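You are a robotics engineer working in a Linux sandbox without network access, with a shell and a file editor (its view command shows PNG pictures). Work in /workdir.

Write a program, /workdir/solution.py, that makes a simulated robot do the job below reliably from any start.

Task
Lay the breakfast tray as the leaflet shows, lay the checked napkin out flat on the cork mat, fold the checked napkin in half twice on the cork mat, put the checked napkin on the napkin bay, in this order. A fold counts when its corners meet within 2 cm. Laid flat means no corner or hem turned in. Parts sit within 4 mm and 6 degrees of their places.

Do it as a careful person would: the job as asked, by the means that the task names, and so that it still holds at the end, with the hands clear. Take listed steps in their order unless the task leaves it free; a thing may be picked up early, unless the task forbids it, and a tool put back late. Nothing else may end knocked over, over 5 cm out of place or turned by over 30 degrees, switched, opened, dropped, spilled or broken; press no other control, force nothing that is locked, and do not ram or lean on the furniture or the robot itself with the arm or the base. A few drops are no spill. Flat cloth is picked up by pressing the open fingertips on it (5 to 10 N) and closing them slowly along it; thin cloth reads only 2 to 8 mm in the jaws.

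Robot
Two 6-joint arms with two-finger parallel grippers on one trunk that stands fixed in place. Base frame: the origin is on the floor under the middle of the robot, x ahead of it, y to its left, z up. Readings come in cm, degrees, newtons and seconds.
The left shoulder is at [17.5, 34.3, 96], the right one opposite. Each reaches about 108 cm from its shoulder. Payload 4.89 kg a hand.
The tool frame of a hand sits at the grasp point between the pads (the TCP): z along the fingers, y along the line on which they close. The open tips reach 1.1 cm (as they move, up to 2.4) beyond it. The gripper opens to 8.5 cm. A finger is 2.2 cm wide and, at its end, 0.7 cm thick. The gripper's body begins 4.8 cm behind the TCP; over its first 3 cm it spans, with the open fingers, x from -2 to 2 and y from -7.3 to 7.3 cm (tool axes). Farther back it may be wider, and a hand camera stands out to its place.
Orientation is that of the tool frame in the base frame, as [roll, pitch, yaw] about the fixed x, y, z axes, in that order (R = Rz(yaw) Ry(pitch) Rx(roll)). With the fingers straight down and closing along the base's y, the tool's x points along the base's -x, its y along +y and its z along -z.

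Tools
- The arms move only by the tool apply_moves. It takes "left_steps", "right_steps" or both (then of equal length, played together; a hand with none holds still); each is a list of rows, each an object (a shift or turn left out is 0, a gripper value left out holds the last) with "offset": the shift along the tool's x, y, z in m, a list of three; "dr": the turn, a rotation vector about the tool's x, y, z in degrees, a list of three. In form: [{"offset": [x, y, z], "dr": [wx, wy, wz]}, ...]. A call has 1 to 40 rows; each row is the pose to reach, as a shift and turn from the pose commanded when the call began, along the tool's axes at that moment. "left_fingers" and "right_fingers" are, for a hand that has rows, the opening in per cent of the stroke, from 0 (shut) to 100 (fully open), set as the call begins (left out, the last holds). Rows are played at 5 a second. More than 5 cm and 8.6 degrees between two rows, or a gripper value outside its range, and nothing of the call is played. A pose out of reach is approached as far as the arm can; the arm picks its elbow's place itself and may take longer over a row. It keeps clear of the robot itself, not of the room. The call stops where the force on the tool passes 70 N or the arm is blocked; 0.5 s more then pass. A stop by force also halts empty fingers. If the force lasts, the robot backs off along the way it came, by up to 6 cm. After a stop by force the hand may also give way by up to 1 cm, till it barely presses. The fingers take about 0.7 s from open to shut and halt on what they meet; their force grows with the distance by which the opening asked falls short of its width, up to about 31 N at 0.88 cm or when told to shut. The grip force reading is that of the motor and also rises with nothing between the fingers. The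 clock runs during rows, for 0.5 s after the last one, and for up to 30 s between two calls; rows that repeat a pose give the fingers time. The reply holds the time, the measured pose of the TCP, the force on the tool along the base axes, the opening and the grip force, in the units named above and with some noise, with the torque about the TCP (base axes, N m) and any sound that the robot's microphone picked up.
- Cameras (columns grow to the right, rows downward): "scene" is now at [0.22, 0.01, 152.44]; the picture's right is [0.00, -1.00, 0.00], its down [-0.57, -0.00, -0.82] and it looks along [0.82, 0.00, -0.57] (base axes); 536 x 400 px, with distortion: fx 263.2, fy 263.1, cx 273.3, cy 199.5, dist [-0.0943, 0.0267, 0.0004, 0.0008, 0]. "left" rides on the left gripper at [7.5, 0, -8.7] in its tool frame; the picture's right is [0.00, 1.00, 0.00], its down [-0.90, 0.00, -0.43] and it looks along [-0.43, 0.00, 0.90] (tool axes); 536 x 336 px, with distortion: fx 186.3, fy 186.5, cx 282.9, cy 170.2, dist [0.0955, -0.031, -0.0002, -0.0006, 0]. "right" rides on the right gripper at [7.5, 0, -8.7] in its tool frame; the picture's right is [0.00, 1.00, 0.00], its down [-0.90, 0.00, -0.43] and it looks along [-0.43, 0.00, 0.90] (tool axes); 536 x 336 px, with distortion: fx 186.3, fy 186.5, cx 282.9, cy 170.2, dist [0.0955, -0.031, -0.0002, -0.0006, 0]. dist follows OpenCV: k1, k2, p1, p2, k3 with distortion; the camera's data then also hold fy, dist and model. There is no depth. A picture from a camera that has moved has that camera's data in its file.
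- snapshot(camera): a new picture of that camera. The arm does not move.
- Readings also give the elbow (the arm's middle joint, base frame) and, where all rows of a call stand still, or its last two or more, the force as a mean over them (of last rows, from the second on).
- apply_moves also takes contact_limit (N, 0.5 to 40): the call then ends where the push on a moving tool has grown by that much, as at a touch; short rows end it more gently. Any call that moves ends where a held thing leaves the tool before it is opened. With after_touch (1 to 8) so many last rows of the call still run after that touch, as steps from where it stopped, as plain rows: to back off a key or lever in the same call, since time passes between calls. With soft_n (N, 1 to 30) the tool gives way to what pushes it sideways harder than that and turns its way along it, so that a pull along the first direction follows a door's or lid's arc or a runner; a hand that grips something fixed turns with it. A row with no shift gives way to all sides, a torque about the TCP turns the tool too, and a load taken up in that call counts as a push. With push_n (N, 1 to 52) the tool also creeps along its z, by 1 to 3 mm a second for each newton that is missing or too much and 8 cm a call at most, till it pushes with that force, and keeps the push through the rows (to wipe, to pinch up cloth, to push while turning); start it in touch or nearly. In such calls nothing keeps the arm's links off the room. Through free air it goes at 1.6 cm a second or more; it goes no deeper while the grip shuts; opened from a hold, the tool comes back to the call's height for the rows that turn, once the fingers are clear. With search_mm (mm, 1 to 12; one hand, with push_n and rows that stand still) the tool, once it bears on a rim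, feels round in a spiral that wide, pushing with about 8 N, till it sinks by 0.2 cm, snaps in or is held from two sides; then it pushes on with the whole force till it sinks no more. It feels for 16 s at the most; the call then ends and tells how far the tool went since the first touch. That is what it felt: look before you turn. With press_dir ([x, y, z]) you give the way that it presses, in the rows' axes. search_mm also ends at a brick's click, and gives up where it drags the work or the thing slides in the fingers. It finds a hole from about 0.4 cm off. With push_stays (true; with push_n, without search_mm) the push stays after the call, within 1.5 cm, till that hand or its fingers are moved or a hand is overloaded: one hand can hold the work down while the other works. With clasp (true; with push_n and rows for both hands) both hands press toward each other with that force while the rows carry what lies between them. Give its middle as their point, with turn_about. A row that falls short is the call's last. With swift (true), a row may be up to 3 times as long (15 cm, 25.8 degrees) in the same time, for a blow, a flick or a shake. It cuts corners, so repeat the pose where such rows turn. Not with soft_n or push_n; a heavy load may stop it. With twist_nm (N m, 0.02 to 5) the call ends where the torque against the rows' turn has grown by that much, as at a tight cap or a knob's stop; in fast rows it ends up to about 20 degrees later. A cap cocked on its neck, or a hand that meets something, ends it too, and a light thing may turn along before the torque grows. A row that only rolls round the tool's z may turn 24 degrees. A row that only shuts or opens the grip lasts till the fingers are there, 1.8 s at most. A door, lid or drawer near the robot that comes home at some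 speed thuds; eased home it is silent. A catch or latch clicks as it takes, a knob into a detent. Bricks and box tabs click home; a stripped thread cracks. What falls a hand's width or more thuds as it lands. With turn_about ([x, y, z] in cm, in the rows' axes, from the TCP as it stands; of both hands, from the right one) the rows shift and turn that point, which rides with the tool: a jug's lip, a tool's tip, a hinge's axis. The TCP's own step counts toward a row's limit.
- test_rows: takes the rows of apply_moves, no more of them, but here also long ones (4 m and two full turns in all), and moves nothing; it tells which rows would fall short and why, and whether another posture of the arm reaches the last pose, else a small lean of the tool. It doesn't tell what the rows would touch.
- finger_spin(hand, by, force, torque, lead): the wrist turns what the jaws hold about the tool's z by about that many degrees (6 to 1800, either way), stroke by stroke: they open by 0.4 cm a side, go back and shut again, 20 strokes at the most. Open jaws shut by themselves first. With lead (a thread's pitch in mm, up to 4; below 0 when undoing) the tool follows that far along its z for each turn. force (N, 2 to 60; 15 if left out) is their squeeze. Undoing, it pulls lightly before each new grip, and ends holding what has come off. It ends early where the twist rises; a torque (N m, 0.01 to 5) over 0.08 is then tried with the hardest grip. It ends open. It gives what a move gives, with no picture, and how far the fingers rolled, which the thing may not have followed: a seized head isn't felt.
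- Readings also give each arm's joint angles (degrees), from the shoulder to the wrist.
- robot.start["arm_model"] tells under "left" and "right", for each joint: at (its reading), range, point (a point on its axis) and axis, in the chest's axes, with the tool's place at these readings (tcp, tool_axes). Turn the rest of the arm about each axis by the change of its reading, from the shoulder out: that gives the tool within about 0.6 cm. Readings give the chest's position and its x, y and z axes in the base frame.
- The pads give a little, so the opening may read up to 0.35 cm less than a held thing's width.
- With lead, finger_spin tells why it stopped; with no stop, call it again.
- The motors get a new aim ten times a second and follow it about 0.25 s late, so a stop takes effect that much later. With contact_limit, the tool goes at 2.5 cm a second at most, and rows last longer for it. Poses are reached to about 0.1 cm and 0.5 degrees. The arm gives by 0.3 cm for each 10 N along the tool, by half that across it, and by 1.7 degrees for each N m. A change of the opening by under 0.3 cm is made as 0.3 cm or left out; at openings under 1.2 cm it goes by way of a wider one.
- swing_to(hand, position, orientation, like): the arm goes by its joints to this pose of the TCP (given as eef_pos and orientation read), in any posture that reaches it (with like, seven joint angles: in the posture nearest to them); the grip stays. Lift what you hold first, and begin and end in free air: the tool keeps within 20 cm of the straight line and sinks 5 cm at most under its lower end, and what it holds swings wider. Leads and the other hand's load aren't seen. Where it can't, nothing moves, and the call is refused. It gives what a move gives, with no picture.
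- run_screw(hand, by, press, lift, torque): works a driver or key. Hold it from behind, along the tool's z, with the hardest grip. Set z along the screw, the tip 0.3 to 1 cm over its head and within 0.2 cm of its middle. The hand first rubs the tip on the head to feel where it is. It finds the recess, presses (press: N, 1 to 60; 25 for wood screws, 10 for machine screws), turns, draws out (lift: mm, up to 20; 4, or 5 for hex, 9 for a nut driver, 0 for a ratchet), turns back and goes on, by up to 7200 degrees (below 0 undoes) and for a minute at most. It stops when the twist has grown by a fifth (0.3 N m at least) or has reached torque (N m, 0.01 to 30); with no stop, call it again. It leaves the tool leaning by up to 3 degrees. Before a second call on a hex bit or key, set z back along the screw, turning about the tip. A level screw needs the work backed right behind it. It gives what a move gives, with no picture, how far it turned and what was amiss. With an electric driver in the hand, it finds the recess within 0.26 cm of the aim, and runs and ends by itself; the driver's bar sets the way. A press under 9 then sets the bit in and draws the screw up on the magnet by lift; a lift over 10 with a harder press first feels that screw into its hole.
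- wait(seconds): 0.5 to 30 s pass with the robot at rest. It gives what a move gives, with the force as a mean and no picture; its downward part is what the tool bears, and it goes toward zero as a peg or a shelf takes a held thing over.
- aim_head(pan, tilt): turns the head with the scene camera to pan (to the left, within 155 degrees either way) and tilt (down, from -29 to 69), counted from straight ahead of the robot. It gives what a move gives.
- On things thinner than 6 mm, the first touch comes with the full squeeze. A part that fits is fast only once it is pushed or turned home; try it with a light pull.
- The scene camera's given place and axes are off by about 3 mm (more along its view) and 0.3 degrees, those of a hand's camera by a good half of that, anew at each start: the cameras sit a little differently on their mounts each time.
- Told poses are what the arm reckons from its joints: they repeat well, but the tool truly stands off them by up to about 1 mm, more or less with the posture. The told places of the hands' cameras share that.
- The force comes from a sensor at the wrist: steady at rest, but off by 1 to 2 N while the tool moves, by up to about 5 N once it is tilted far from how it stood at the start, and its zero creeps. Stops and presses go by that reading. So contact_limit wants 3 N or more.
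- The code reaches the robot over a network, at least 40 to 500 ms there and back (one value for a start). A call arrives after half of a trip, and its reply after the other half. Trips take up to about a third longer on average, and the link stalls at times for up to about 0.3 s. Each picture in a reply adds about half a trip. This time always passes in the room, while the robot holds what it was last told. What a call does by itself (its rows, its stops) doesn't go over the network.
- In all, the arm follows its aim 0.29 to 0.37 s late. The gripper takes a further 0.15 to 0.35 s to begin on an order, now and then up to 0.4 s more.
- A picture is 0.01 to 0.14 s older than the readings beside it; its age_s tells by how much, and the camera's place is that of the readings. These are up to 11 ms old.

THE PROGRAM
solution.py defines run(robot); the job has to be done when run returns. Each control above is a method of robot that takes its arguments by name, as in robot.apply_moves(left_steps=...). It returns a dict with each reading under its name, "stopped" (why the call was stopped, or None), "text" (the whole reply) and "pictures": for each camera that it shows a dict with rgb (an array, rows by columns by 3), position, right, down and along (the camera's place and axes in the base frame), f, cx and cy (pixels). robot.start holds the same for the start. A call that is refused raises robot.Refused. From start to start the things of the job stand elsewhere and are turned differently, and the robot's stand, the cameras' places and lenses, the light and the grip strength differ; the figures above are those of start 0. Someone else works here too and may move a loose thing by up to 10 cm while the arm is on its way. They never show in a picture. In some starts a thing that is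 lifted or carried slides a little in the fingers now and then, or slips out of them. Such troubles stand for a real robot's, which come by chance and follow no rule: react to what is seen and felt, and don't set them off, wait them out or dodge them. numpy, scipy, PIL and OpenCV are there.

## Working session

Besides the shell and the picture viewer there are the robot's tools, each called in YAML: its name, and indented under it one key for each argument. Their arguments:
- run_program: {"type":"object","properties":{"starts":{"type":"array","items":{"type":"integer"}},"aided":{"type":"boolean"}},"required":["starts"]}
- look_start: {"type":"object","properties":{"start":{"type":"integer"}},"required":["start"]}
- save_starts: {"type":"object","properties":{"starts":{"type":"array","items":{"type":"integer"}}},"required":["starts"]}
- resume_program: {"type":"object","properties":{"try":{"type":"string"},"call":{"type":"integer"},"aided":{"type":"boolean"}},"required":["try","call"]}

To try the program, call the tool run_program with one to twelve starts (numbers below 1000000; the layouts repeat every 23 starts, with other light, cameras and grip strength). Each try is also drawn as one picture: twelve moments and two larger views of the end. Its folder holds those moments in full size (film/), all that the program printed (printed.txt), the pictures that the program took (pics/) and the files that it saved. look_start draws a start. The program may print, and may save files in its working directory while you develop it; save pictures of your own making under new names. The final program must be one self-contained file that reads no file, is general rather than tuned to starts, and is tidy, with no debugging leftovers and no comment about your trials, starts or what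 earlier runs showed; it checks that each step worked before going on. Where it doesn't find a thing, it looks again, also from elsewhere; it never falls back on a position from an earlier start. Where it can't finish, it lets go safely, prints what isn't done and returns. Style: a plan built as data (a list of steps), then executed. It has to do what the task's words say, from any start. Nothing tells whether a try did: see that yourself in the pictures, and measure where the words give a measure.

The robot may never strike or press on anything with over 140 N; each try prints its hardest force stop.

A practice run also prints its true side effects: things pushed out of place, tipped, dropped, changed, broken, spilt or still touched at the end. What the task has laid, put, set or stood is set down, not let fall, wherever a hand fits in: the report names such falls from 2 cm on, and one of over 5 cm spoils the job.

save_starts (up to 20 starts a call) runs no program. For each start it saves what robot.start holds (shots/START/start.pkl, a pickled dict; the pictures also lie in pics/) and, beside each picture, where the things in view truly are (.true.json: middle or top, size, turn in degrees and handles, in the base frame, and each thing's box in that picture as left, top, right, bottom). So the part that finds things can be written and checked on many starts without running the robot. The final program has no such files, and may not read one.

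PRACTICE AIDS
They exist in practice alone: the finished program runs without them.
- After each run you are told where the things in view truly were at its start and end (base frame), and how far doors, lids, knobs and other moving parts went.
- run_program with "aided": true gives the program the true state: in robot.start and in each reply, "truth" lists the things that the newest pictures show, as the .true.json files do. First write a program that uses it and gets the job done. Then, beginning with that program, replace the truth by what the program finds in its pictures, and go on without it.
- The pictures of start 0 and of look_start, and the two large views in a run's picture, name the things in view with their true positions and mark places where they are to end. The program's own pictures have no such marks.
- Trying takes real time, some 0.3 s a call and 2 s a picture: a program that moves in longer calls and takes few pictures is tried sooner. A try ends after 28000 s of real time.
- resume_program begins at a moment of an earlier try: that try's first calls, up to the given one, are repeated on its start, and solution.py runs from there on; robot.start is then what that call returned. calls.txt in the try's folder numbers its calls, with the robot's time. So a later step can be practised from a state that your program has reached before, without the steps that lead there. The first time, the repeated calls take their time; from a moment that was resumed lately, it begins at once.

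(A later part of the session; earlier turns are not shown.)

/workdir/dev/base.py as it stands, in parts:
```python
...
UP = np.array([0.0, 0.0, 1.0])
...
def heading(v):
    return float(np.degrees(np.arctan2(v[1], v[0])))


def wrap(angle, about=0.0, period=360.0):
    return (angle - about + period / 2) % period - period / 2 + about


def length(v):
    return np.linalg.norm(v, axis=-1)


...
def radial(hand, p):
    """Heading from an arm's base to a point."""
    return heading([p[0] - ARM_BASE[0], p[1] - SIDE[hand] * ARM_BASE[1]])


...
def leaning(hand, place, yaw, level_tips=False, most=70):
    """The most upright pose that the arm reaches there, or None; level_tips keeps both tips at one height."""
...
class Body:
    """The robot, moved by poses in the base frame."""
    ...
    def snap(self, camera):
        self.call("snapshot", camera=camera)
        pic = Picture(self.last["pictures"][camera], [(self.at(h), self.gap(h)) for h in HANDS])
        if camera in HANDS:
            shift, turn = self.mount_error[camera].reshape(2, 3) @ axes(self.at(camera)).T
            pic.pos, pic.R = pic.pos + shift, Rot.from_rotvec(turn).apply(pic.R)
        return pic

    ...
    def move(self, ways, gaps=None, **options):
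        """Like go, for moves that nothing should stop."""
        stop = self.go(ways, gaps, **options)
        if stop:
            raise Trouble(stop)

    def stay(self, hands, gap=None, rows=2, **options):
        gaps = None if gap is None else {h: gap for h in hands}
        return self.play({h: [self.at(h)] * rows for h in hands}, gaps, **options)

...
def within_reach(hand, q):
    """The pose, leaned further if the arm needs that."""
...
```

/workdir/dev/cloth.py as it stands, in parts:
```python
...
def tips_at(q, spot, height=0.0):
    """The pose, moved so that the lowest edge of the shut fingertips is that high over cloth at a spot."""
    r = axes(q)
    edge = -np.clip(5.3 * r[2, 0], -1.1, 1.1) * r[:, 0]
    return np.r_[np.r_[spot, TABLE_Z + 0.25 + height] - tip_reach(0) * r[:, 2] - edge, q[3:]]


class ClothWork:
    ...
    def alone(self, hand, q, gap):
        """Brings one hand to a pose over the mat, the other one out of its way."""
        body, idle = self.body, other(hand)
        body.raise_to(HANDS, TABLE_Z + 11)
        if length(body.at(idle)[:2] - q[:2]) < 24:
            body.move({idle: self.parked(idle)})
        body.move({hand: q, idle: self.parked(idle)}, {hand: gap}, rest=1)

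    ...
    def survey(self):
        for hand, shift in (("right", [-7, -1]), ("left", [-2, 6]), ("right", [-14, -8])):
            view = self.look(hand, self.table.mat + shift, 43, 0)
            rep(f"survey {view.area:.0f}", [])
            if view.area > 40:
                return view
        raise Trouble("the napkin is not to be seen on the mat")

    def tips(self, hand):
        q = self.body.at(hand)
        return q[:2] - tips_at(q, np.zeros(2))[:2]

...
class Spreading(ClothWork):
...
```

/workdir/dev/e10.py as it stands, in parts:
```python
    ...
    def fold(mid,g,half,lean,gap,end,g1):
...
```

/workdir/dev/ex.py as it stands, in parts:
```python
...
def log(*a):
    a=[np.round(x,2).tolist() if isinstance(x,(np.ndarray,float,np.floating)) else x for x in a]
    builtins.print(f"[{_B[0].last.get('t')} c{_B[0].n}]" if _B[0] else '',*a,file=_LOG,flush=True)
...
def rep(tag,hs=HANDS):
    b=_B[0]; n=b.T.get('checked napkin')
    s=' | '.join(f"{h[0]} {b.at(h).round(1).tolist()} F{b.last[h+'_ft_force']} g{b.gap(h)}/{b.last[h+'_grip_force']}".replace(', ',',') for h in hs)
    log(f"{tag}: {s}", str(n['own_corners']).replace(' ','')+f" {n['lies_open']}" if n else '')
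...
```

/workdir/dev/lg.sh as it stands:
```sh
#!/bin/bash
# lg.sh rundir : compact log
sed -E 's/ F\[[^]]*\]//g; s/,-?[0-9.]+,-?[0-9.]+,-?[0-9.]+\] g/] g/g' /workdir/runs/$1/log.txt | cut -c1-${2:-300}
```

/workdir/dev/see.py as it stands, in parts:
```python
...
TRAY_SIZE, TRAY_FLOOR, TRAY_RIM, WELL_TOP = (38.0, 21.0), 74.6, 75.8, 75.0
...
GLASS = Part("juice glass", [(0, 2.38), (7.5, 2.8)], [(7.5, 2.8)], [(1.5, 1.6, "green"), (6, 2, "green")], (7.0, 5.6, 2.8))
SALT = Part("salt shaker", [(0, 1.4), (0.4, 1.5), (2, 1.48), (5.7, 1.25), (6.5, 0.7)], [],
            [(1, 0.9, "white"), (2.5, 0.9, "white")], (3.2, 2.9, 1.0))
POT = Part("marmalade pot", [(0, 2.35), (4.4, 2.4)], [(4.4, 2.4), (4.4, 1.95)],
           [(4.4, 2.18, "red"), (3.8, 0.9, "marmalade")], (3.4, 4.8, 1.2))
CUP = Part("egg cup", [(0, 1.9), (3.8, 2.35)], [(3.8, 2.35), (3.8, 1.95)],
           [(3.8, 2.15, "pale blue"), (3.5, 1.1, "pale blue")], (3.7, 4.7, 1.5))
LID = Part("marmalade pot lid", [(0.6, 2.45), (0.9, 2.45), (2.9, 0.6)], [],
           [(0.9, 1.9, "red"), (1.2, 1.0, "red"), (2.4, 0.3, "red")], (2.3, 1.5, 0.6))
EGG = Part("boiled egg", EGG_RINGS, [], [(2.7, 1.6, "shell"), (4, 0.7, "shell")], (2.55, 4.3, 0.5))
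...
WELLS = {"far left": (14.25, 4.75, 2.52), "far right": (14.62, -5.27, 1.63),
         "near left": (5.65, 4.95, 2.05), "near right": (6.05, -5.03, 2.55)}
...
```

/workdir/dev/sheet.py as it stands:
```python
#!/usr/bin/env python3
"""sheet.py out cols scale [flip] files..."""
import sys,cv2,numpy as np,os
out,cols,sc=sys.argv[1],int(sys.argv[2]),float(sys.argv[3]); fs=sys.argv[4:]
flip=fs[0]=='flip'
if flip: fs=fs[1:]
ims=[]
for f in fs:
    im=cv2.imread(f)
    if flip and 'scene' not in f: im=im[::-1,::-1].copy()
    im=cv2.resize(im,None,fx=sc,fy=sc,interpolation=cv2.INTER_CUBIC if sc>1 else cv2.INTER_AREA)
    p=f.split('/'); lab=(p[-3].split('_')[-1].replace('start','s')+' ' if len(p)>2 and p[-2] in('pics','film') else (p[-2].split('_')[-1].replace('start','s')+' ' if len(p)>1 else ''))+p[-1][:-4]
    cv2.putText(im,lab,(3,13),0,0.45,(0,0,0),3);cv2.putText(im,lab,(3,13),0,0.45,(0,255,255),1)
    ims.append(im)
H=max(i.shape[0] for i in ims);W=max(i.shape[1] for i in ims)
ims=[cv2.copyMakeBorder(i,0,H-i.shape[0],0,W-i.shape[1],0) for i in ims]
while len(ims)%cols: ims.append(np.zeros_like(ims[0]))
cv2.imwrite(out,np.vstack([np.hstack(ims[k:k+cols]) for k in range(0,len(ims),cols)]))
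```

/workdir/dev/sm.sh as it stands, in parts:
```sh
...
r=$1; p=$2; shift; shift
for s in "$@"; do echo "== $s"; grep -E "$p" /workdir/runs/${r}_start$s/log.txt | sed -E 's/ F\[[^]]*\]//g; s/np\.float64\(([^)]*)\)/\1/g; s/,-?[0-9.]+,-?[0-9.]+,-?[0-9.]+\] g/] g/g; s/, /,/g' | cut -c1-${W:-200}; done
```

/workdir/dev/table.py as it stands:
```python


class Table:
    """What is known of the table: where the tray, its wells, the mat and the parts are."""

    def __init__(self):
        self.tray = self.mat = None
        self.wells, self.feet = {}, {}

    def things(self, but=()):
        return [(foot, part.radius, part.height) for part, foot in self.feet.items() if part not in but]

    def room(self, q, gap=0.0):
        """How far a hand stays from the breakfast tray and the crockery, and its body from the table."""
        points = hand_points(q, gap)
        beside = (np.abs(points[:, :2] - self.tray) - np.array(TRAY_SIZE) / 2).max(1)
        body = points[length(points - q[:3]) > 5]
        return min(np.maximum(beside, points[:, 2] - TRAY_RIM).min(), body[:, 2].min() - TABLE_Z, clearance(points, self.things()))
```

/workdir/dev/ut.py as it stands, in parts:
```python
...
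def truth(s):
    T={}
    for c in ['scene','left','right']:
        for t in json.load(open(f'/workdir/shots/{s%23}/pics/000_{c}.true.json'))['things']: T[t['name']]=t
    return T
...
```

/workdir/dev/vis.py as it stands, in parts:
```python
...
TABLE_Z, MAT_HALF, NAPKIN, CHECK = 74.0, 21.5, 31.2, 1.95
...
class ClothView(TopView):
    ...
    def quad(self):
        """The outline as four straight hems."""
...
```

```bash
cd /workdir/dev; for s in 0 2 4 8; do echo == $s; sed -n '/FLAT/,$p' ../runs/032_start$s/log.txt | sed -E 's/ F\[[^]]*\]//g; s/,-?[0-9.]+,-?[0-9.]+,-?[0-9.]+\] g/] g/g; s/, /,/g' | grep -vE "survey|pushed|let go" | cut -c1-200; done; for s in 1 5 9 11; do echo == $s; sed -n '/FLAT/,$p' ../runs/032_start$s/log.txt | sed -E 's/ F\[[^]]*\]//g; s/,-?[0-9.]+,-?[0-9.]+,-?[0-9.]+\] g/] g/g; s/, /,/g' | grep -E "line|pinched|hung" | cut -c1-200; done
```

```text
== 0
[217.3 c103] FLAT:  [[97.2,-24.6,74.7],[98.3,5.7,75.0],[67.3,7.3,74.1],[66.4,-23.9,74.1]] 0.98
[225.8 c108] line [82.5,4.56] [83.05,4.54]
[225.8 c109] line [81.48,-22.02] [81.68,-22.03]
[238.2 c113] pinched: l [83.1,4.5,77.5] g0.2/30.7 | r [81.7,-21.9,77.6] g0.2/6.3 [[95.8,-24.9,74.1],[96.8,5.8,75.0],[69.0,7.4,74.1],[67.9,-24.0,74.1]] 0.9
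[240.8 c114] hung: l [85.9,6.4,92.7] g0.2/31.3 | r [86.0,-20.3,92.7] g0.2/6.1 [[87.2,-22.3,75.9],[86.9,7.8,76.4],[85.0,8.3,75.6],[87.0,-22.1,77.1]] 0.06
[244.8 c115] laid: l [65.6,6.3,77.3] g0.2/30.9 | r [65.6,-20.3,77.3] g0.2/6.4 [[81.2,-22.3,75.4],[80.7,8.2,75.2],[81.2,8.2,74.1],[79.5,-22.4,75.3]] 0.5
[256.6 c121] strip [[81.16,8.97],[65.47,8.47],[65.52,-22.73],[81.22,-23.02]] [31.98,15.71,31.2,15.7] [0.8,-0.06,-0.06,0.38]
[263.2 c124] line [73.34,-7.03] [73.34,-6.93]
[274.7 c128] pinched: l [73.4,-6.9,77.8] g0.36/10.4 [[81.7,-18.8,75.2],[80.6,4.3,75.2],[81.1,4.6,74.1],[80.1,-19.3,75.4]] 0.39
[277.0 c130] hung: l [73.3,-8.6,91.1] g0.36/9.9 [[78.6,-12.5,75.1],[79.8,-6.6,77.1],[79.6,-9.2,76.3],[77.7,-11.8,75.1]] 0.07
[281.4 c132] laid: l [73.3,10.3,77.4] g0.36/10.6 [[80.1,-4.3,75.5],[80.4,-1.6,74.1],[80.3,-2.4,74.7],[78.9,-4.8,75.5]] 0.25
[288.5 c137] square 273:  [[80.2,-4.5,75.4],[80.5,-1.6,74.1],[80.3,-2.4,74.6],[79.0,-5.0,75.3]] 0.27
[288.5 c137] square [[81.38,12.14],[65.92,12.57],[64.92,-4.6],[80.89,-5.37]] [17.51,15.47,17.2,15.99] [-0.0,0.04,0.37,0.76]
[304.3 c142] pinched: l [73.6,10.7,77.8] g0.2/30.7 [[80.2,-3.3,75.4],[80.4,-1.3,74.1],[80.1,-2.2,74.6],[78.6,-4.3,75.5]] 0.25
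[304.3 c143] taken: l [73.6,10.7,77.8] g0.2/30.7 [[80.2,-3.3,75.4],[80.4,-1.3,74.1],[80.1,-2.2,74.6],[78.6,-4.3,75.5]] 0.25
[306.8 c145] at rim: l [76.6,14.8,81.9] g0.2/30.8 [[80.5,1.6,75.0],[80.7,2.0,74.1],[80.3,1.2,74.6],[78.4,-0.6,75.5]] 0.23
[311.3 c147] in bay: l [76.6,35.6,78.6] g0.2/30.7 [[84.3,22.4,75.2],[83.0,21.3,74.7],[82.7,20.4,75.0],[81.3,18.3,75.9]] 0.26
[319.2 c151] end:  [[84.3,22.2,75.2],[83.0,21.3,74.7],[82.7,20.4,75.0],[81.3,18.2,75.9]] 0.27
== 2
[125.6 c63] FLAT:  [[98.0,-24.6,75.1],[97.5,5.2,75.4],[66.4,4.9,74.1],[67.3,-26.3,74.1]] 0.99
[133.9 c68] line [81.9,2.89] [82.04,2.89]
[133.9 c69] line [82.51,-23.71] [82.68,-23.7]
[145.6 c73] pinched: l [82.1,2.9,77.6] g0.2/9.2 | r [82.7,-23.7,77.6] g0.2/4.7 [[96.6,-25.0,74.7],[95.8,5.2,75.4],[67.9,5.0,74.1],[68.7,-26.2,74.1]] 0.91
[148.2 c74] hung: l [86.0,6.4,92.6] g0.2/9.5 | r [85.8,-20.4,92.7] g0.2/4.5 [[87.2,-21.7,76.0],[87.6,8.1,76.3],[84.9,8.6,75.7],[86.9,-21.9,76.4]] 0.06
[152.2 c75] laid: l [65.6,6.3,77.2] g0.2/9.6 | r [65.6,-20.3,77.2] g0.2/4.8 [[80.9,-22.1,74.5],[80.6,8.0,74.9],[76.0,8.7,74.1],[78.5,-20.6,74.3]] 0.49
[163.6 c81] strip [[81.17,8.95],[65.44,9.03],[65.27,-22.67],[80.68,-23.06]] [32.01,15.73,31.7,15.41] [0.58,-0.01,0.0,0.6]
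[170.1 c84] line [73.14,-6.91] [73.14,-7.2]
[181.2 c88] pinched: l [73.2,-7.2,77.7] g0.39/6.1 [[80.3,-18.8,74.6],[79.2,5.5,74.9],[74.5,5.8,74.1],[77.7,-17.8,74.3]] 0.39
[183.3 c90] hung: l [73.2,-8.6,91.1] g0.39/6.4 [[75.9,-15.2,77.9],[79.1,-5.7,75.9],[77.7,-9.2,74.4],[78.4,-12.2,76.5]] 0.08
[187.5 c92] laid: l [73.0,10.4,77.3] g0.39/5.8 [[74.9,-3.1,76.1],[77.7,1.5,74.0],[75.5,-3.0,75.1],[79.5,-2.4,74.4]] 0.2
[194.2 c97] square 222:  [[74.8,-3.1,75.6],[77.7,1.5,74.0],[75.5,-3.1,75.2],[79.5,-2.5,74.4]] 0.21
[194.2 c97] square [[79.69,11.17],[65.79,12.41],[64.33,-3.89],[78.58,-4.88]] [16.08,13.96,16.36,14.28] [1.5,0.32,0.8,0.21]
[204.2 c102] pinched: l [72.8,10.2,77.7] g0.28/39.9 [[75.3,-1.4,75.6],[78.1,2.6,74.0],[76.3,-2.0,75.2],[80.2,-1.0,74.3]] 0.2
[204.2 c103] taken: l [72.8,10.2,77.7] g0.28/39.9 [[75.3,-1.4,75.6],[78.1,2.6,74.0],[76.3,-2.0,75.2],[80.2,-1.0,74.3]] 0.2
[206.8 c105] at rim: l [76.6,15.8,81.6] g0.28/40.1 [[76.8,4.4,75.5],[80.6,7.6,74.0],[77.7,3.6,75.2],[81.5,3.5,74.3]] 0.18
[210.9 c107] in bay: l [76.6,36.0,78.1] g0.28/40.2 [[78.0,23.4,75.0],[83.5,20.4,74.7],[81.0,20.4,75.3],[82.8,21.8,76.7]] 0.23
[217.6 c112] end:  [[78.0,23.3,75.0],[83.5,20.4,74.7],[81.0,20.4,75.3],[82.8,21.8,76.7]] 0.24
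== 4
[139.4 c70] FLAT:  [[97.9,0.9,74.9],[97.0,-29.5,75.3],[66.7,-30.2,74.5],[66.6,1.1,74.4]] 0.98
[147.8 c75] line [81.61,-0.97] [82.11,-0.97]
[147.8 c76] line [81.66,-27.57] [82.02,-27.57]
[160.2 c80] pinched: l [82.1,-1.0,77.6] g0.2/16.6 | r [82.1,-27.6,77.6] g0.17/45.1 [[96.4,0.9,74.9],[95.5,-29.8,75.3],[68.2,-30.4,74.5],[68.0,0.9,74.4]] 0.9
[162.8 c81] hung: l [86.0,1.4,92.7] g0.2/16.2 | r [86.0,-25.4,92.6] g0.17/44.4 [[87.1,3.1,75.9],[88.3,-27.0,76.6],[85.5,-28.2,76.2],[84.1,2.8,75.8]] 0.08
[166.9 c82] laid: l [65.6,1.2,77.2] g0.2/16.5 | r [65.6,-25.4,77.2] g0.17/44.5 [[81.3,3.2,75.2],[80.6,-27.5,75.4],[80.5,-28.5,74.1],[81.2,2.8,74.1]] 0.49
[179.0 c88] strip [[81.26,3.83],[65.64,3.51],[65.33,-27.85],[80.94,-28.48]] [32.3,15.62,31.37,15.62] [0.2,-0.02,0.24,0.85]
[185.6 c91] line [73.29,-12.1] [73.29,-12.25]
[195.3 c95] pinched: l [73.4,-12.2,77.7] g0.23/44.7 [[81.5,-1.0,75.3],[80.6,-23.7,75.3],[80.3,-25.0,74.1],[81.5,-1.2,74.1]] 0.39
[197.6 c97] hung: l [73.3,-13.6,91.1] g0.23/45.1 [[81.1,-12.3,77.3],[76.6,-18.9,77.4],[79.6,-16.9,76.0],[80.6,-14.0,76.7]] 0.08
[202.0 c99] laid: l [73.4,5.3,77.4] g0.23/44.7 [[81.4,-7.4,74.1],[80.2,-7.6,75.7],[81.0,-8.8,74.3],[81.2,-7.6,74.3]] 0.24
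[209.3 c104] square 262:  [[81.4,-7.4,74.1],[80.4,-7.7,75.7],[81.0,-8.9,74.4],[81.2,-7.6,74.3]] 0.26
[209.3 c104] square [[81.68,7.91],[65.82,7.31],[65.79,-9.34],[81.33,-8.75]] [16.67,15.88,16.65,15.54] [0.14,0.13,0.8,0.27]
[221.0 c109] pinched: l [73.8,6.0,77.8] g0.23/30.6 [[81.5,-5.8,74.1],[80.8,-5.7,75.7],[81.0,-7.3,74.3],[81.2,-6.1,74.2]] 0.24
[221.0 c110] taken: l [73.8,6.0,77.8] g0.23/30.6 [[81.5,-5.8,74.1],[80.8,-5.7,75.7],[81.0,-7.3,74.3],[81.2,-6.1,74.2]] 0.24
[223.6 c112] at rim: l [76.6,9.8,81.9] g0.23/30.4 [[81.4,-3.2,74.1],[81.2,-2.3,75.6],[80.6,-4.8,74.3],[81.0,-3.5,74.2]] 0.21
[227.9 c114] in bay: l [76.6,30.2,78.6] g0.23/30.2 [[83.3,15.9,74.7],[83.1,17.6,76.4],[82.7,14.5,74.8],[82.9,15.8,74.8]] 0.24
[235.5 c118] end:  [[83.3,15.9,74.7],[83.1,17.4,76.5],[82.6,14.4,74.8],[82.9,15.6,74.8]] 0.25
== 8
[161.4 c70] FLAT:  [[97.5,0.2,75.2],[95.7,-28.8,75.1],[66.1,-29.9,75.2],[66.5,0.8,74.5]] 0.97
[171.5 c75] line [81.76,-1.37] [81.88,-1.37]
[171.5 c76] line [81.34,-27.97] [81.25,-27.97]
[185.2 c80] pinched: l [81.9,-1.3,77.6] g0.2/30.9 | r [81.3,-28.0,77.7] g0.2/10.5 [[96.1,0.5,75.2],[94.2,-29.2,75.1],[67.7,-30.2,75.2],[68.0,0.7,74.5]] 0.9
[188.0 c81] hung: l [86.0,1.3,92.6] g0.2/30.9 | r [86.0,-25.3,92.7] g0.2/10.5 [[86.8,3.3,75.9],[87.8,-26.0,77.0],[85.6,-27.8,76.5],[85.1,2.9,75.7]] 0.08
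[192.3 c82] laid: l [65.7,1.3,77.2] g0.2/31.2 | r [65.6,-25.4,77.3] g0.2/10.4 [[81.3,3.3,75.3],[80.1,-26.4,75.3],[80.6,-28.0,74.1],[81.2,2.8,74.1]] 0.49
[205.2 c88] strip [[81.81,3.74],[66.1,3.48],[65.99,-27.68],[81.38,-28.04]] [31.78,15.71,31.16,15.4] [0.25,-0.08,-0.01,0.78]
[212.7 c91] line [73.82,-12.08] [73.82,-12.06]
[225.1 c95] pinched: l [73.9,-12.1,77.6] g0.25/12.2 [[81.3,-0.9,75.4],[80.4,-22.5,75.1],[80.8,-25.3,74.1],[81.2,-0.9,74.1]] 0.39
[227.6 c97] hung: l [73.8,-13.6,91.2] g0.25/12.9 [[76.5,-11.0,76.6],[79.1,-15.1,77.7],[79.3,-14.5,74.1],[78.1,-12.3,76.4]] 0.09
[232.3 c99] laid: l [73.8,5.4,77.4] g0.25/11.9 [[75.5,-3.8,74.3],[79.5,-6.7,75.0],[79.0,-10.2,74.1],[80.1,-7.2,74.1]] 0.24
[240.6 c104] square 259:  [[75.6,-3.8,74.3],[79.5,-6.8,75.0],[79.0,-10.3,74.1],[80.1,-7.3,74.1]] 0.25
[240.6 c104] square [[80.58,8.82],[64.86,7.2],[64.92,-9.1],[80.65,-10.62]] [19.44,15.8,16.3,15.8] [2.27,1.15,0.67,1.48]
[253.3 c109] pinched: l [72.7,6.4,77.8] g0.28/12.1 [[75.5,-3.2,74.5],[79.8,-5.5,75.0],[79.3,-9.5,74.1],[80.3,-6.4,74.1]] 0.23
[253.3 c110] taken: l [72.7,6.4,77.8] g0.28/12.1 [[75.5,-3.2,74.5],[79.8,-5.5,75.0],[79.3,-9.5,74.1],[80.3,-6.4,74.1]] 0.23
[256.3 c112] at rim: l [76.7,9.8,82.0] g0.28/13.5 [[76.1,-1.0,74.6],[79.6,-3.4,75.0],[77.7,-8.3,74.1],[79.6,-5.6,74.1]] 0.21
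[261.1 c114] in bay: l [76.6,30.8,78.5] g0.28/12.9 [[77.8,15.9,75.7],[82.5,17.0,75.8],[80.5,11.4,75.8],[81.8,13.7,74.8]] 0.24
[269.5 c118] end:  [[77.8,15.9,75.7],[82.6,16.8,75.8],[80.5,11.4,75.8],[81.7,13.6,74.7]] 0.25
== 1
[146.4 c75] line [81.99,-1.34] [82.07,-1.34]
[146.4 c76] line [81.81,-27.94] [81.79,-27.94]
[155.8 c80] pinched: l [82.2,-1.4,77.6] g0.2/38.6 | r [81.8,-27.9,77.6] g0.17/38.4 [[95.7,-30.0,74.7],[96.0,0.5,75.1],[68.7,1.7,74.1],[67.8,-29.6,74.8]] 0.89
[158.5 c81] hung: l [86.1,1.4,92.7] g0.2/39.2 | r [85.9,-25.3,92.7] g0.17/39.0 [[87.6,-27.1,76.1],[87.7,3.0,76.3],[86.5,4.7,77.8],[85.8,-26.6,76.1]] 0.09
[185.9 c92] line [73.59,-12.05] [73.59,-12.02]
[195.8 c96] pinched: l [79.6,-12.1,77.6] g0.36/39.0 | r [66.9,-12.1,77.7] g0.31/39.1 [[81.1,-23.3,75.3],[80.3,-1.2,75.0],[79.4,0.8,74.1],[81.2,-23.4,74.1]] 0.39
[198.1 c98] hung: l [79.6,-13.5,91.2] g0.36/39.2 [[81.5,-15.3,77.7],[80.5,-12.9,77.7],[79.3,-13.3,75.4],[81.0,-14.2,77.1]] 0.06
  File "solution.py",line 1083,in run
  File "solution.py",line 1039,in fold_again
  File "solution.py",line 1024,in hands
  File "solution.py",line 986,in holding
== 5
[171.1 c75] line [81.59,2.84] [82.17,2.83]
[171.1 c76] line [81.08,-23.76] [81.42,-23.76]
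[184.5 c80] pinched: l [82.1,2.8,77.6] g0.2/9.3 | r [81.4,-23.8,77.6] g0.25/2.1 [[95.3,-25.8,75.2],[96.0,4.4,75.3],[68.1,5.6,74.1],[67.6,-25.5,74.1]] 0.89
[187.3 c81] hung: l [85.9,6.3,92.7] g0.2/9.7 | r [86.1,-20.3,92.7] g0.25/2.7 [[87.3,-21.6,76.1],[86.6,8.3,76.2],[84.8,8.7,75.9],[86.5,-21.7,76.7]] 0.09
[216.0 c92] line [73.18,-7.01] [73.18,-7.05]
[226.6 c96] pinched: l [79.0,-7.1,77.6] g0.36/23.0 | r [66.5,-7.1,77.8] g0.31/9.5 [[81.1,-18.0,75.1],[81.6,3.4,75.2],[79.3,4.6,74.1],[79.2,-16.9,74.1]] 0.37
[229.0 c98] hung: l [79.0,-8.6,91.1] g0.36/22.8 [[81.5,-10.8,77.9],[82.0,-6.9,78.3],[79.9,-9.1,76.7],[79.6,-10.1,77.4]] 0.06
  File "solution.py",line 1083,in run
  File "solution.py",line 1039,in fold_again
  File "solution.py",line 1024,in hands
  File "solution.py",line 986,in holding
== 9
[171.7 c75] line [81.26,3.75] [81.7,3.75]
[171.7 c76] line [81.59,-22.85] [81.99,-22.85]
[186.5 c80] pinched: l [81.7,3.8,77.6] g0.21/31.0 | r [82.0,-22.9,77.7] g0.21/6.6 [[95.9,-24.1,75.1],[95.4,6.1,75.3],[67.5,6.3,74.1],[68.2,-25.2,74.1]] 0.9
[189.4 c81] hung: l [86.0,6.3,92.6] g0.21/30.9 | r [86.0,-20.4,92.6] g0.21/7.2 [[87.3,-21.1,76.1],[87.7,8.4,77.6],[86.4,9.1,76.2],[86.9,-21.9,76.7]] 0.1
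[219.1 c92] line [73.33,-6.51] [73.32,-6.06]
[229.2 c96] pinched: l [79.2,-5.9,77.7] g0.59/19.9 | r [66.6,-6.4,77.7] g0.91/29.2 [[81.2,-17.1,75.6],[80.5,5.3,75.5],[81.8,5.7,74.1],[80.7,-17.9,75.5]] 0.39
[231.7 c98] hung: l [79.2,-8.4,91.1] g0.59/19.4 [[80.9,-10.8,77.3],[81.7,-7.1,77.6],[83.0,-9.4,76.9],[79.3,-10.7,75.8]] 0.06
  File "solution.py",line 1083,in run
  File "solution.py",line 1039,in fold_again
  File "solution.py",line 1024,in hands
  File "solution.py",line 986,in holding
== 11
[234.5 c118] line [82.53,-2.32] [82.9,-2.32]
[234.5 c119] line [82.81,-28.92] [83.05,-28.92]
[243.0 c123] pinched: l [82.9,-2.4,77.6] g0.21/24.4 | r [83.0,-28.9,77.7] g0.21/25.1 [[69.0,-0.5,74.6],[96.9,-0.3,75.3],[97.2,-30.9,74.7],[69.0,-31.3,74.4]] 0.89
[245.5 c124] hung: l [86.0,1.4,92.7] g0.21/24.9 | r [85.9,-25.3,92.6] g0.21/25.2 [[85.9,3.2,75.8],[87.6,3.2,76.3],[88.0,-27.1,75.9],[86.5,-27.2,75.8]] 0.08
[272.3 c135] line [73.33,-12.03] [73.33,-12.26]
[283.4 c139] pinched: l [79.3,-12.3,77.6] g0.36/25.2 | r [66.6,-12.3,77.8] g0.29/8.4 [[81.5,-1.0,74.1],[81.2,-1.5,75.7],[81.8,-23.5,74.4],[81.7,-23.8,74.1]] 0.38
[285.5 c141] hung: l [79.3,-13.6,91.2] g0.36/24.9 [[81.7,-13.2,77.2],[80.8,-11.3,77.8],[82.7,-15.2,77.7],[82.3,-14.8,77.3]] 0.06
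  File "solution.py",line 1083,in run
  File "solution.py",line 1039,in fold_again
  File "solution.py",line 1024,in hands
  File "solution.py",line 986,in holding
```

```bash
cd /workdir/dev; fs=""; for s in 0 2 4 8; do fs="$fs $(ls ../runs/032_start$s/pics/*.png | tail -7 | sed -n '1p;2p;3p;5p;7p')"; done; python3 sheet.py /tmp/a.png 5 0.72 flip $fs
```

```text
(no output)
```

View /tmp/a.png

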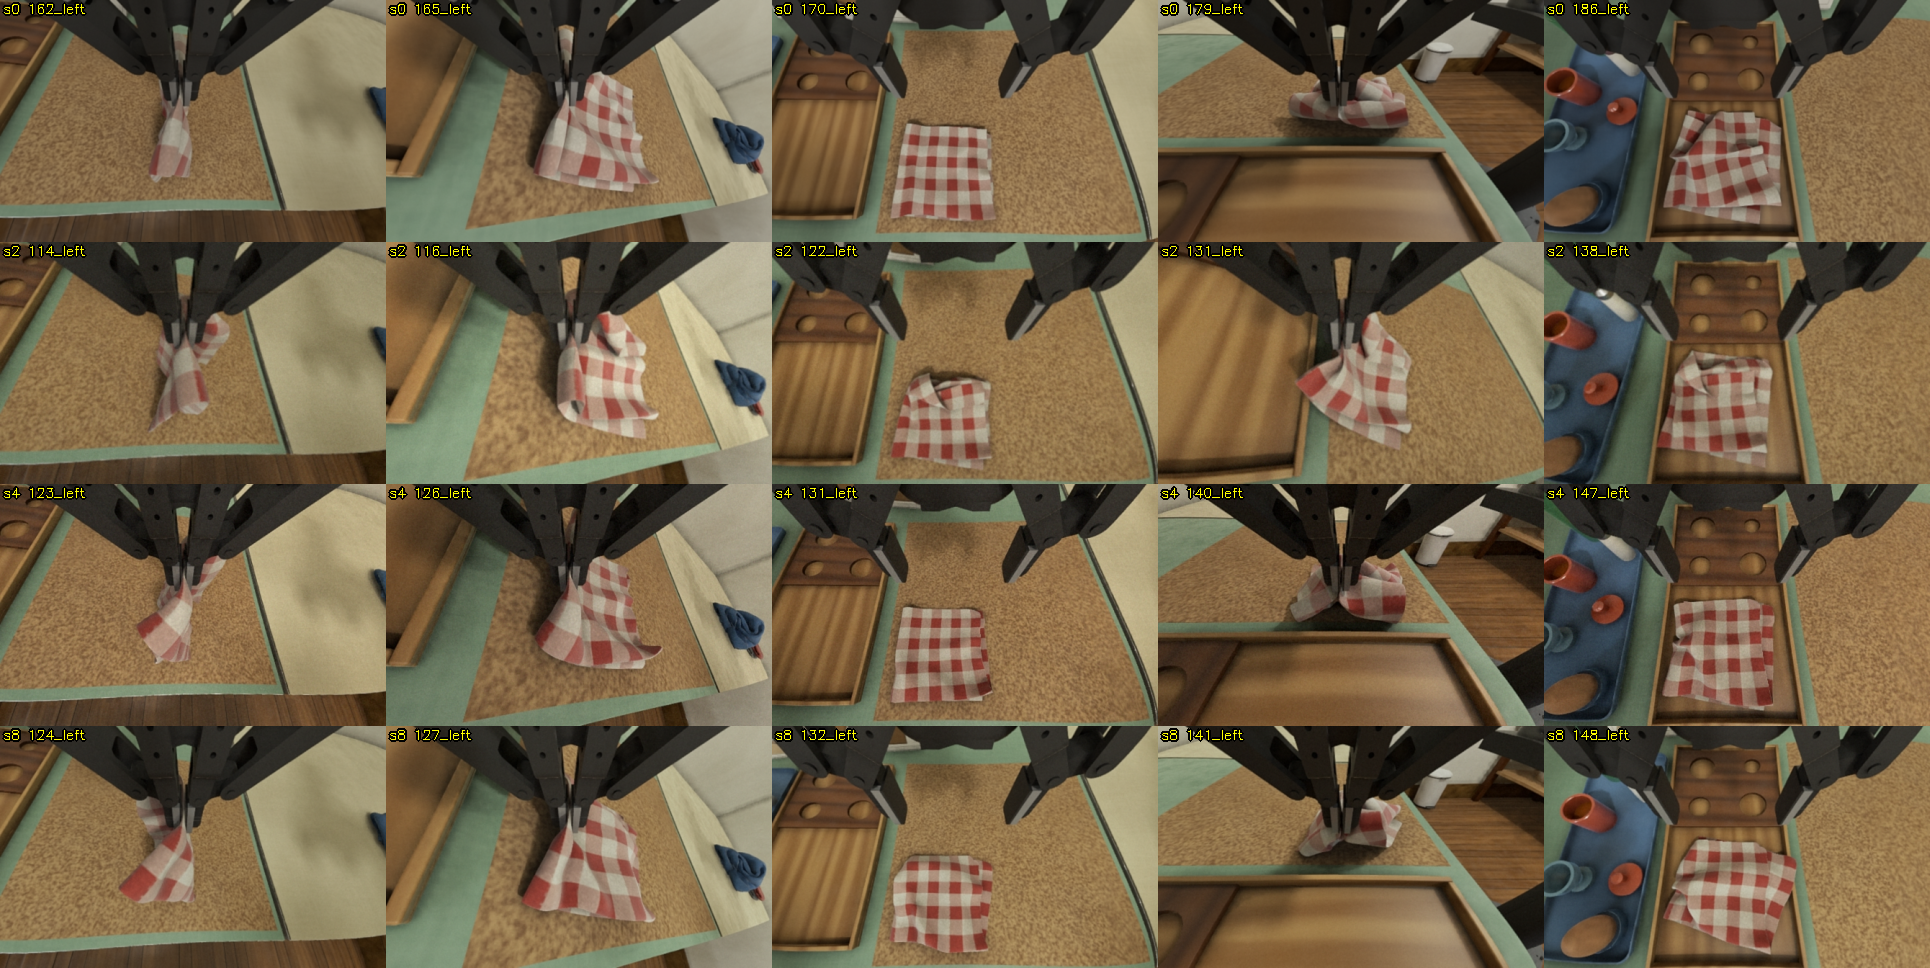

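```bash
cd /workdir/dev
cat > setup.py <<'E'

import os,re
def setup(robot):
    b = Body(robot); t=Table()
    m=re.search(r'(\d+)_start(\d+)',os.getcwd()); run_no,n=int(m.group(1)),int(m.group(2))
    t.mat=np.array(MATS[n%23],float); t.tray=t.mat+[0,34.5]
    for part,k in ((SALT,'far right'),(GLASS,'far left'),(CUP,'near left'),(POT,'near right')): t.feet[part]=np.r_[t.tray+WELLS[k][:2],TRAY_FLOOR]
    t.feet[LID]=t.feet[POT]+3.75*UP; t.feet[EGG]=t.feet[CUP]+2.5*UP
    return b,t,run_no,n
def truth_corners(b): return np.array(b.T['checked napkin']['own_corners'])
def misfit(b):
    c=truth_corners(b); d=c[:,None]-c[None]
    return f"planar {length(d[...,:2]).max():.1f} 3d {length(d).max():.1f}"
E
python3 - <<'E'
import sys; sys.path.insert(0,'/workdir/dev')
from ut import *
M=[(np.array(truth(s)['napkin bay']['top'])[:2]+[8.4,-34.5]).round().astype(int).tolist() for s in range(23)]
print(list(enumerate(M))); open('/workdir/dev/setup.py','a').write(f"MATS={M}\n")
E
cat > e24.py <<'E'
def run(robot):
    b,t,r,n=setup(robot); w=Spreading(b,t); log(time.strftime('%X'))
    try:
        v=w.survey(); q=v.quad(); C=truth_corners(b)
        for k,h in ((3,'right'),(0,'left')):
            c=C[np.argmin(length(C[:,:2]-q.tips[k]))][:2]; i=q.inward[k]
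            p=leaning(h,np.r_[c,TABLE_Z+6],wrap(heading(i)+90,radial(h,c),180),True)
            at=lambda s,z: tips_at(p,c+s*i,z)
            w.alone(h,within_reach(h,at(3,8)),0)
            for s,f in ((0.8,8),(0.8,30),(2.0,30)):
                b.move({h:[at(3.5,2),at(3.5,0.1),at(s,0.1)]},step=0.8)
                b.stay([h],rows=14,push_n=f); b.snap(h); rep(f'pressed {s} {f}',[h])
                b.move({h:at(s,3)},rest=2); b.snap(h); rep('after',[h])
    except Exception: log(traceback.format_exc())
    log(time.strftime('%X'))
E
./mk.sh base.py vis.py see.py ex.py table.py cloth.py fold.py setup.py e24.py
```

```text
[(0, [85, -7]), (1, [85, -12]), (2, [85, -7]), (3, [85, -17]), (4, [85, -12]), (5, [85, -7]), (6, [90, -12]), (7, [85, -17]), (8, [85, -12]), (9, [85, -7]), (10, [85, -7]), (11, [85, -12]), (12, [85, -12]), (13, [85, -2]), (14, [85, -7]), (15, [90, -12]), (16, [85, -7]), (17, [85, -7]), (18, [85, 3]), (19, [85, -17]), (20, [85, -7]), (21, [85, -17]), (22, [85, -2])]
```

resume_program:
  try: "032_start4"
  call: 70
  aided: true

```text
start 4: the program ran to its end; ended at 163 s after 12 calls; force stops 0; side effects: none; picture: runs/033_start4/film.png
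truly, at the start (base frame, cm): juice glass middle [98.1, 48.2, 78.2], turned 1.0 degrees; salt shaker middle [93.2, 41.6, 77.6], turned 1.0 degrees; marmalade pot middle [87.6, 48.2, 76.6], turned 1.0 degrees; egg cup middle [77.4, 48.4, 76.3], turned 1.0 degrees; marmalade pot lid middle [82.2, 42.2, 75.8], turned 1.0 degrees; boiled egg middle [70.7, 42.3, 77.5], turned 1.0 degrees; checked napkin middle [82.1, -15.5, 75.8], its own corners [[75.9, -15.2, 74.1], [84.4, -24.1, 74.2], [94.5, -18.2, 74.1], [78.9, -3.4, 74.1]], 26% lying open; cork mat top [85.0, -12.0, 74.0], turned -90.0 degrees; napkin bay top [76.6, 22.5, 74.6], turned -90.0 degrees
truly, at the end (base frame, cm): juice glass middle [98.1, 48.2, 78.2], turned 1.0 degrees; salt shaker middle [93.2, 41.6, 77.6], turned 1.0 degrees; marmalade pot middle [87.6, 48.2, 76.6], turned 1.0 degrees; egg cup middle [77.4, 48.4, 76.3], turned 1.0 degrees; marmalade pot lid middle [82.2, 42.2, 75.8], turned 1.0 degrees; boiled egg middle [70.7, 42.3, 77.5], turned 1.0 degrees; checked napkin middle [82.0, -14.4, 74.1], its own corners [[97.9, 0.9, 74.9], [97.1, -29.5, 75.2], [66.7, -30.2, 74.5], [66.6, 1.1, 74.4]], 98% lying open; cork mat top [85.0, -12.0, 74.0], turned -90.0 degrees; napkin bay top [76.6, 22.5, 74.6], turned -90.0 degrees; breakfast tray middle [85.0, 22.5, 74.9], turned -90.0 degrees; crockery tray middle [84.7, 45.5, 75.0], turned -89.0 degrees
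```

resume_program:
  try: "032_start2"
  call: 63
  aided: true

```text
start 2: the program ran to its end; ended at 149 s after 12 calls; force stops 0; side effects: none; picture: runs/034_start2/film.png
truly, at the start (base frame, cm): juice glass middle [98.3, 52.0, 78.2], turned -5.0 degrees; salt shaker middle [92.7, 46.0, 77.6], turned -5.0 degrees; marmalade pot middle [87.9, 53.2, 76.6], turned -5.0 degrees; egg cup middle [77.7, 54.4, 76.3], turned -5.0 degrees; marmalade pot lid middle [78.9, 47.3, 75.8], turned 166.0 degrees; boiled egg middle [70.4, 49.1, 77.5], turned -5.0 degrees; checked napkin middle [81.3, -11.5, 76.0], its own corners [[75.5, -8.2, 74.1], [80.9, -20.1, 74.2], [77.2, -13.6, 78.2], [76.3, 0.2, 74.1]], 20% lying open; cork mat top [85.0, -7.0, 74.0], turned -90.0 degrees; napkin bay top [76.6, 27.5, 74.6], turned -90.0 degrees; crockery tray middle [84.6, 50.8, 75.0], turned -95.0 degrees; breakfast tray middle [85.0, 27.5, 74.9], turned -90.0 degrees
truly, at the end (base frame, cm): juice glass middle [98.3, 52.0, 78.2], turned -5.0 degrees; salt shaker middle [92.7, 46.0, 77.6], turned -5.0 degrees; marmalade pot middle [87.9, 53.2, 76.6], turned -5.0 degrees; egg cup middle [77.7, 54.4, 76.3], turned -5.0 degrees; marmalade pot lid middle [78.9, 47.3, 75.8], turned 166.0 degrees; boiled egg middle [70.4, 49.1, 77.5], turned -5.0 degrees; checked napkin middle [82.5, -10.4, 74.1], its own corners [[98.6, -25.2, 74.4], [97.5, 5.2, 75.4], [66.4, 4.9, 74.1], [67.4, -26.3, 74.1]], 100% lying open; cork mat top [85.0, -7.0, 74.0], turned -90.0 degrees; napkin bay top [76.6, 27.5, 74.6], turned -90.0 degrees; breakfast tray middle [85.0, 27.5, 74.9], turned -90.0 degrees; crockery tray middle [84.6, 50.8, 75.0], turned -95.0 degrees
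```

```bash
cd /workdir/dev; ls -d ../runs/03[34]*; for d in ../runs/03[34]*; do ./lg.sh $(basename $d) 200; done; nproc
```

```text
../runs/033_start4
../runs/034_start2
[139.6 c0] 09:30:56
[142.2 c2] survey 972:  [[97.9,0.9,74.9],[97.0,-29.5,75.3],[66.7,-30.2,74.5],[66.6,1.1,74.4]] 0.98
[152.9 c6] pressed 0.8 8: r [96.6,-28.7,76.6] g0.0/36.2 [[97.9,0.9,74.9],[97.5,-29.7,74.7],[66.7,-30.2,74.5],[66.6,1.1,74.4]] 0.98
[154.6 c8] after: r [96.5,-28.8,79.2] g0.0/36.2 [[97.9,0.9,74.9],[97.1,-29.5,75.3],[66.7,-30.2,74.5],[66.6,1.1,74.4]] 0.98
[161.6 c11] pressed 0.8 30: r [96.8,-28.8,76.5] g0.0/36.0 [[97.9,0.9,74.9],[97.7,-29.6,74.6],[66.7,-30.2,74.5],[66.6,1.1,74.4]] 0.98
[163.3 c12]    SHORT {'right': ([96.6, -28.8, 79.7, 45.4, 2.8, 2.8], [96.5, -28.8, 77.8, 45.4, 2.5, 3.2])} ["right joints allow a turn about the tool's z of: [220.0, -120.0]"]
[163.3 c12] Traceback (most recent call last):
  File "solution.py", line 1097, in run
    b.move({h:at(s,3)},rest=2); b.snap(h); rep('after',[h])
    ~~~~~~^^^^^^^^^^^^^^^^^^^^
  File "solution.py", line 252, in move
    raise Trouble(stop)
<run_path>.Trouble: the arm fell short

[163.3 c12] 09:31:40
[125.9 c0] 09:37:01
[128.3 c2] survey 997:  [[98.0,-24.6,75.1],[97.5,5.2,75.4],[66.4,4.9,74.1],[67.3,-26.3,74.1]] 0.99
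[138.8 c6] pressed 0.8 8: r [97.8,-23.7,76.7] g0.0/28.5 [[98.5,-25.1,74.0],[97.5,5.2,75.4],[66.4,4.9,74.1],[67.3,-26.3,74.1]] 1.0
[140.3 c8] after: r [97.6,-23.7,79.2] g0.0/28.7 [[98.4,-25.1,74.4],[97.5,5.2,75.4],[66.4,4.9,74.1],[67.3,-26.3,74.1]] 1.0
[147.1 c11] pressed 0.8 30: r [98.0,-23.6,76.7] g0.0/28.4 [[98.8,-25.2,74.0],[97.5,5.2,75.4],[66.4,4.9,74.1],[67.4,-26.3,74.1]] 1.0
[148.6 c12]    SHORT {'right': ([97.7, -23.8, 79.7, 45.7, 5.6, 5.7], [97.6, -23.7, 77.7, 45.7, 4.9, 6.1])} ["right joints allow a turn about the tool's z of: [220.0, -130.0]"]
[148.6 c12] Traceback (most recent call last):
  File "solution.py", line 1097, in run
    b.move({h:at(s,3)},rest=2); b.snap(h); rep('after',[h])
    ~~~~~~^^^^^^^^^^^^^^^^^^^^
  File "solution.py", line 252, in move
    raise Trouble(stop)
<run_path>.Trouble: the arm fell short

[148.6 c12] 09:37:53
2
```

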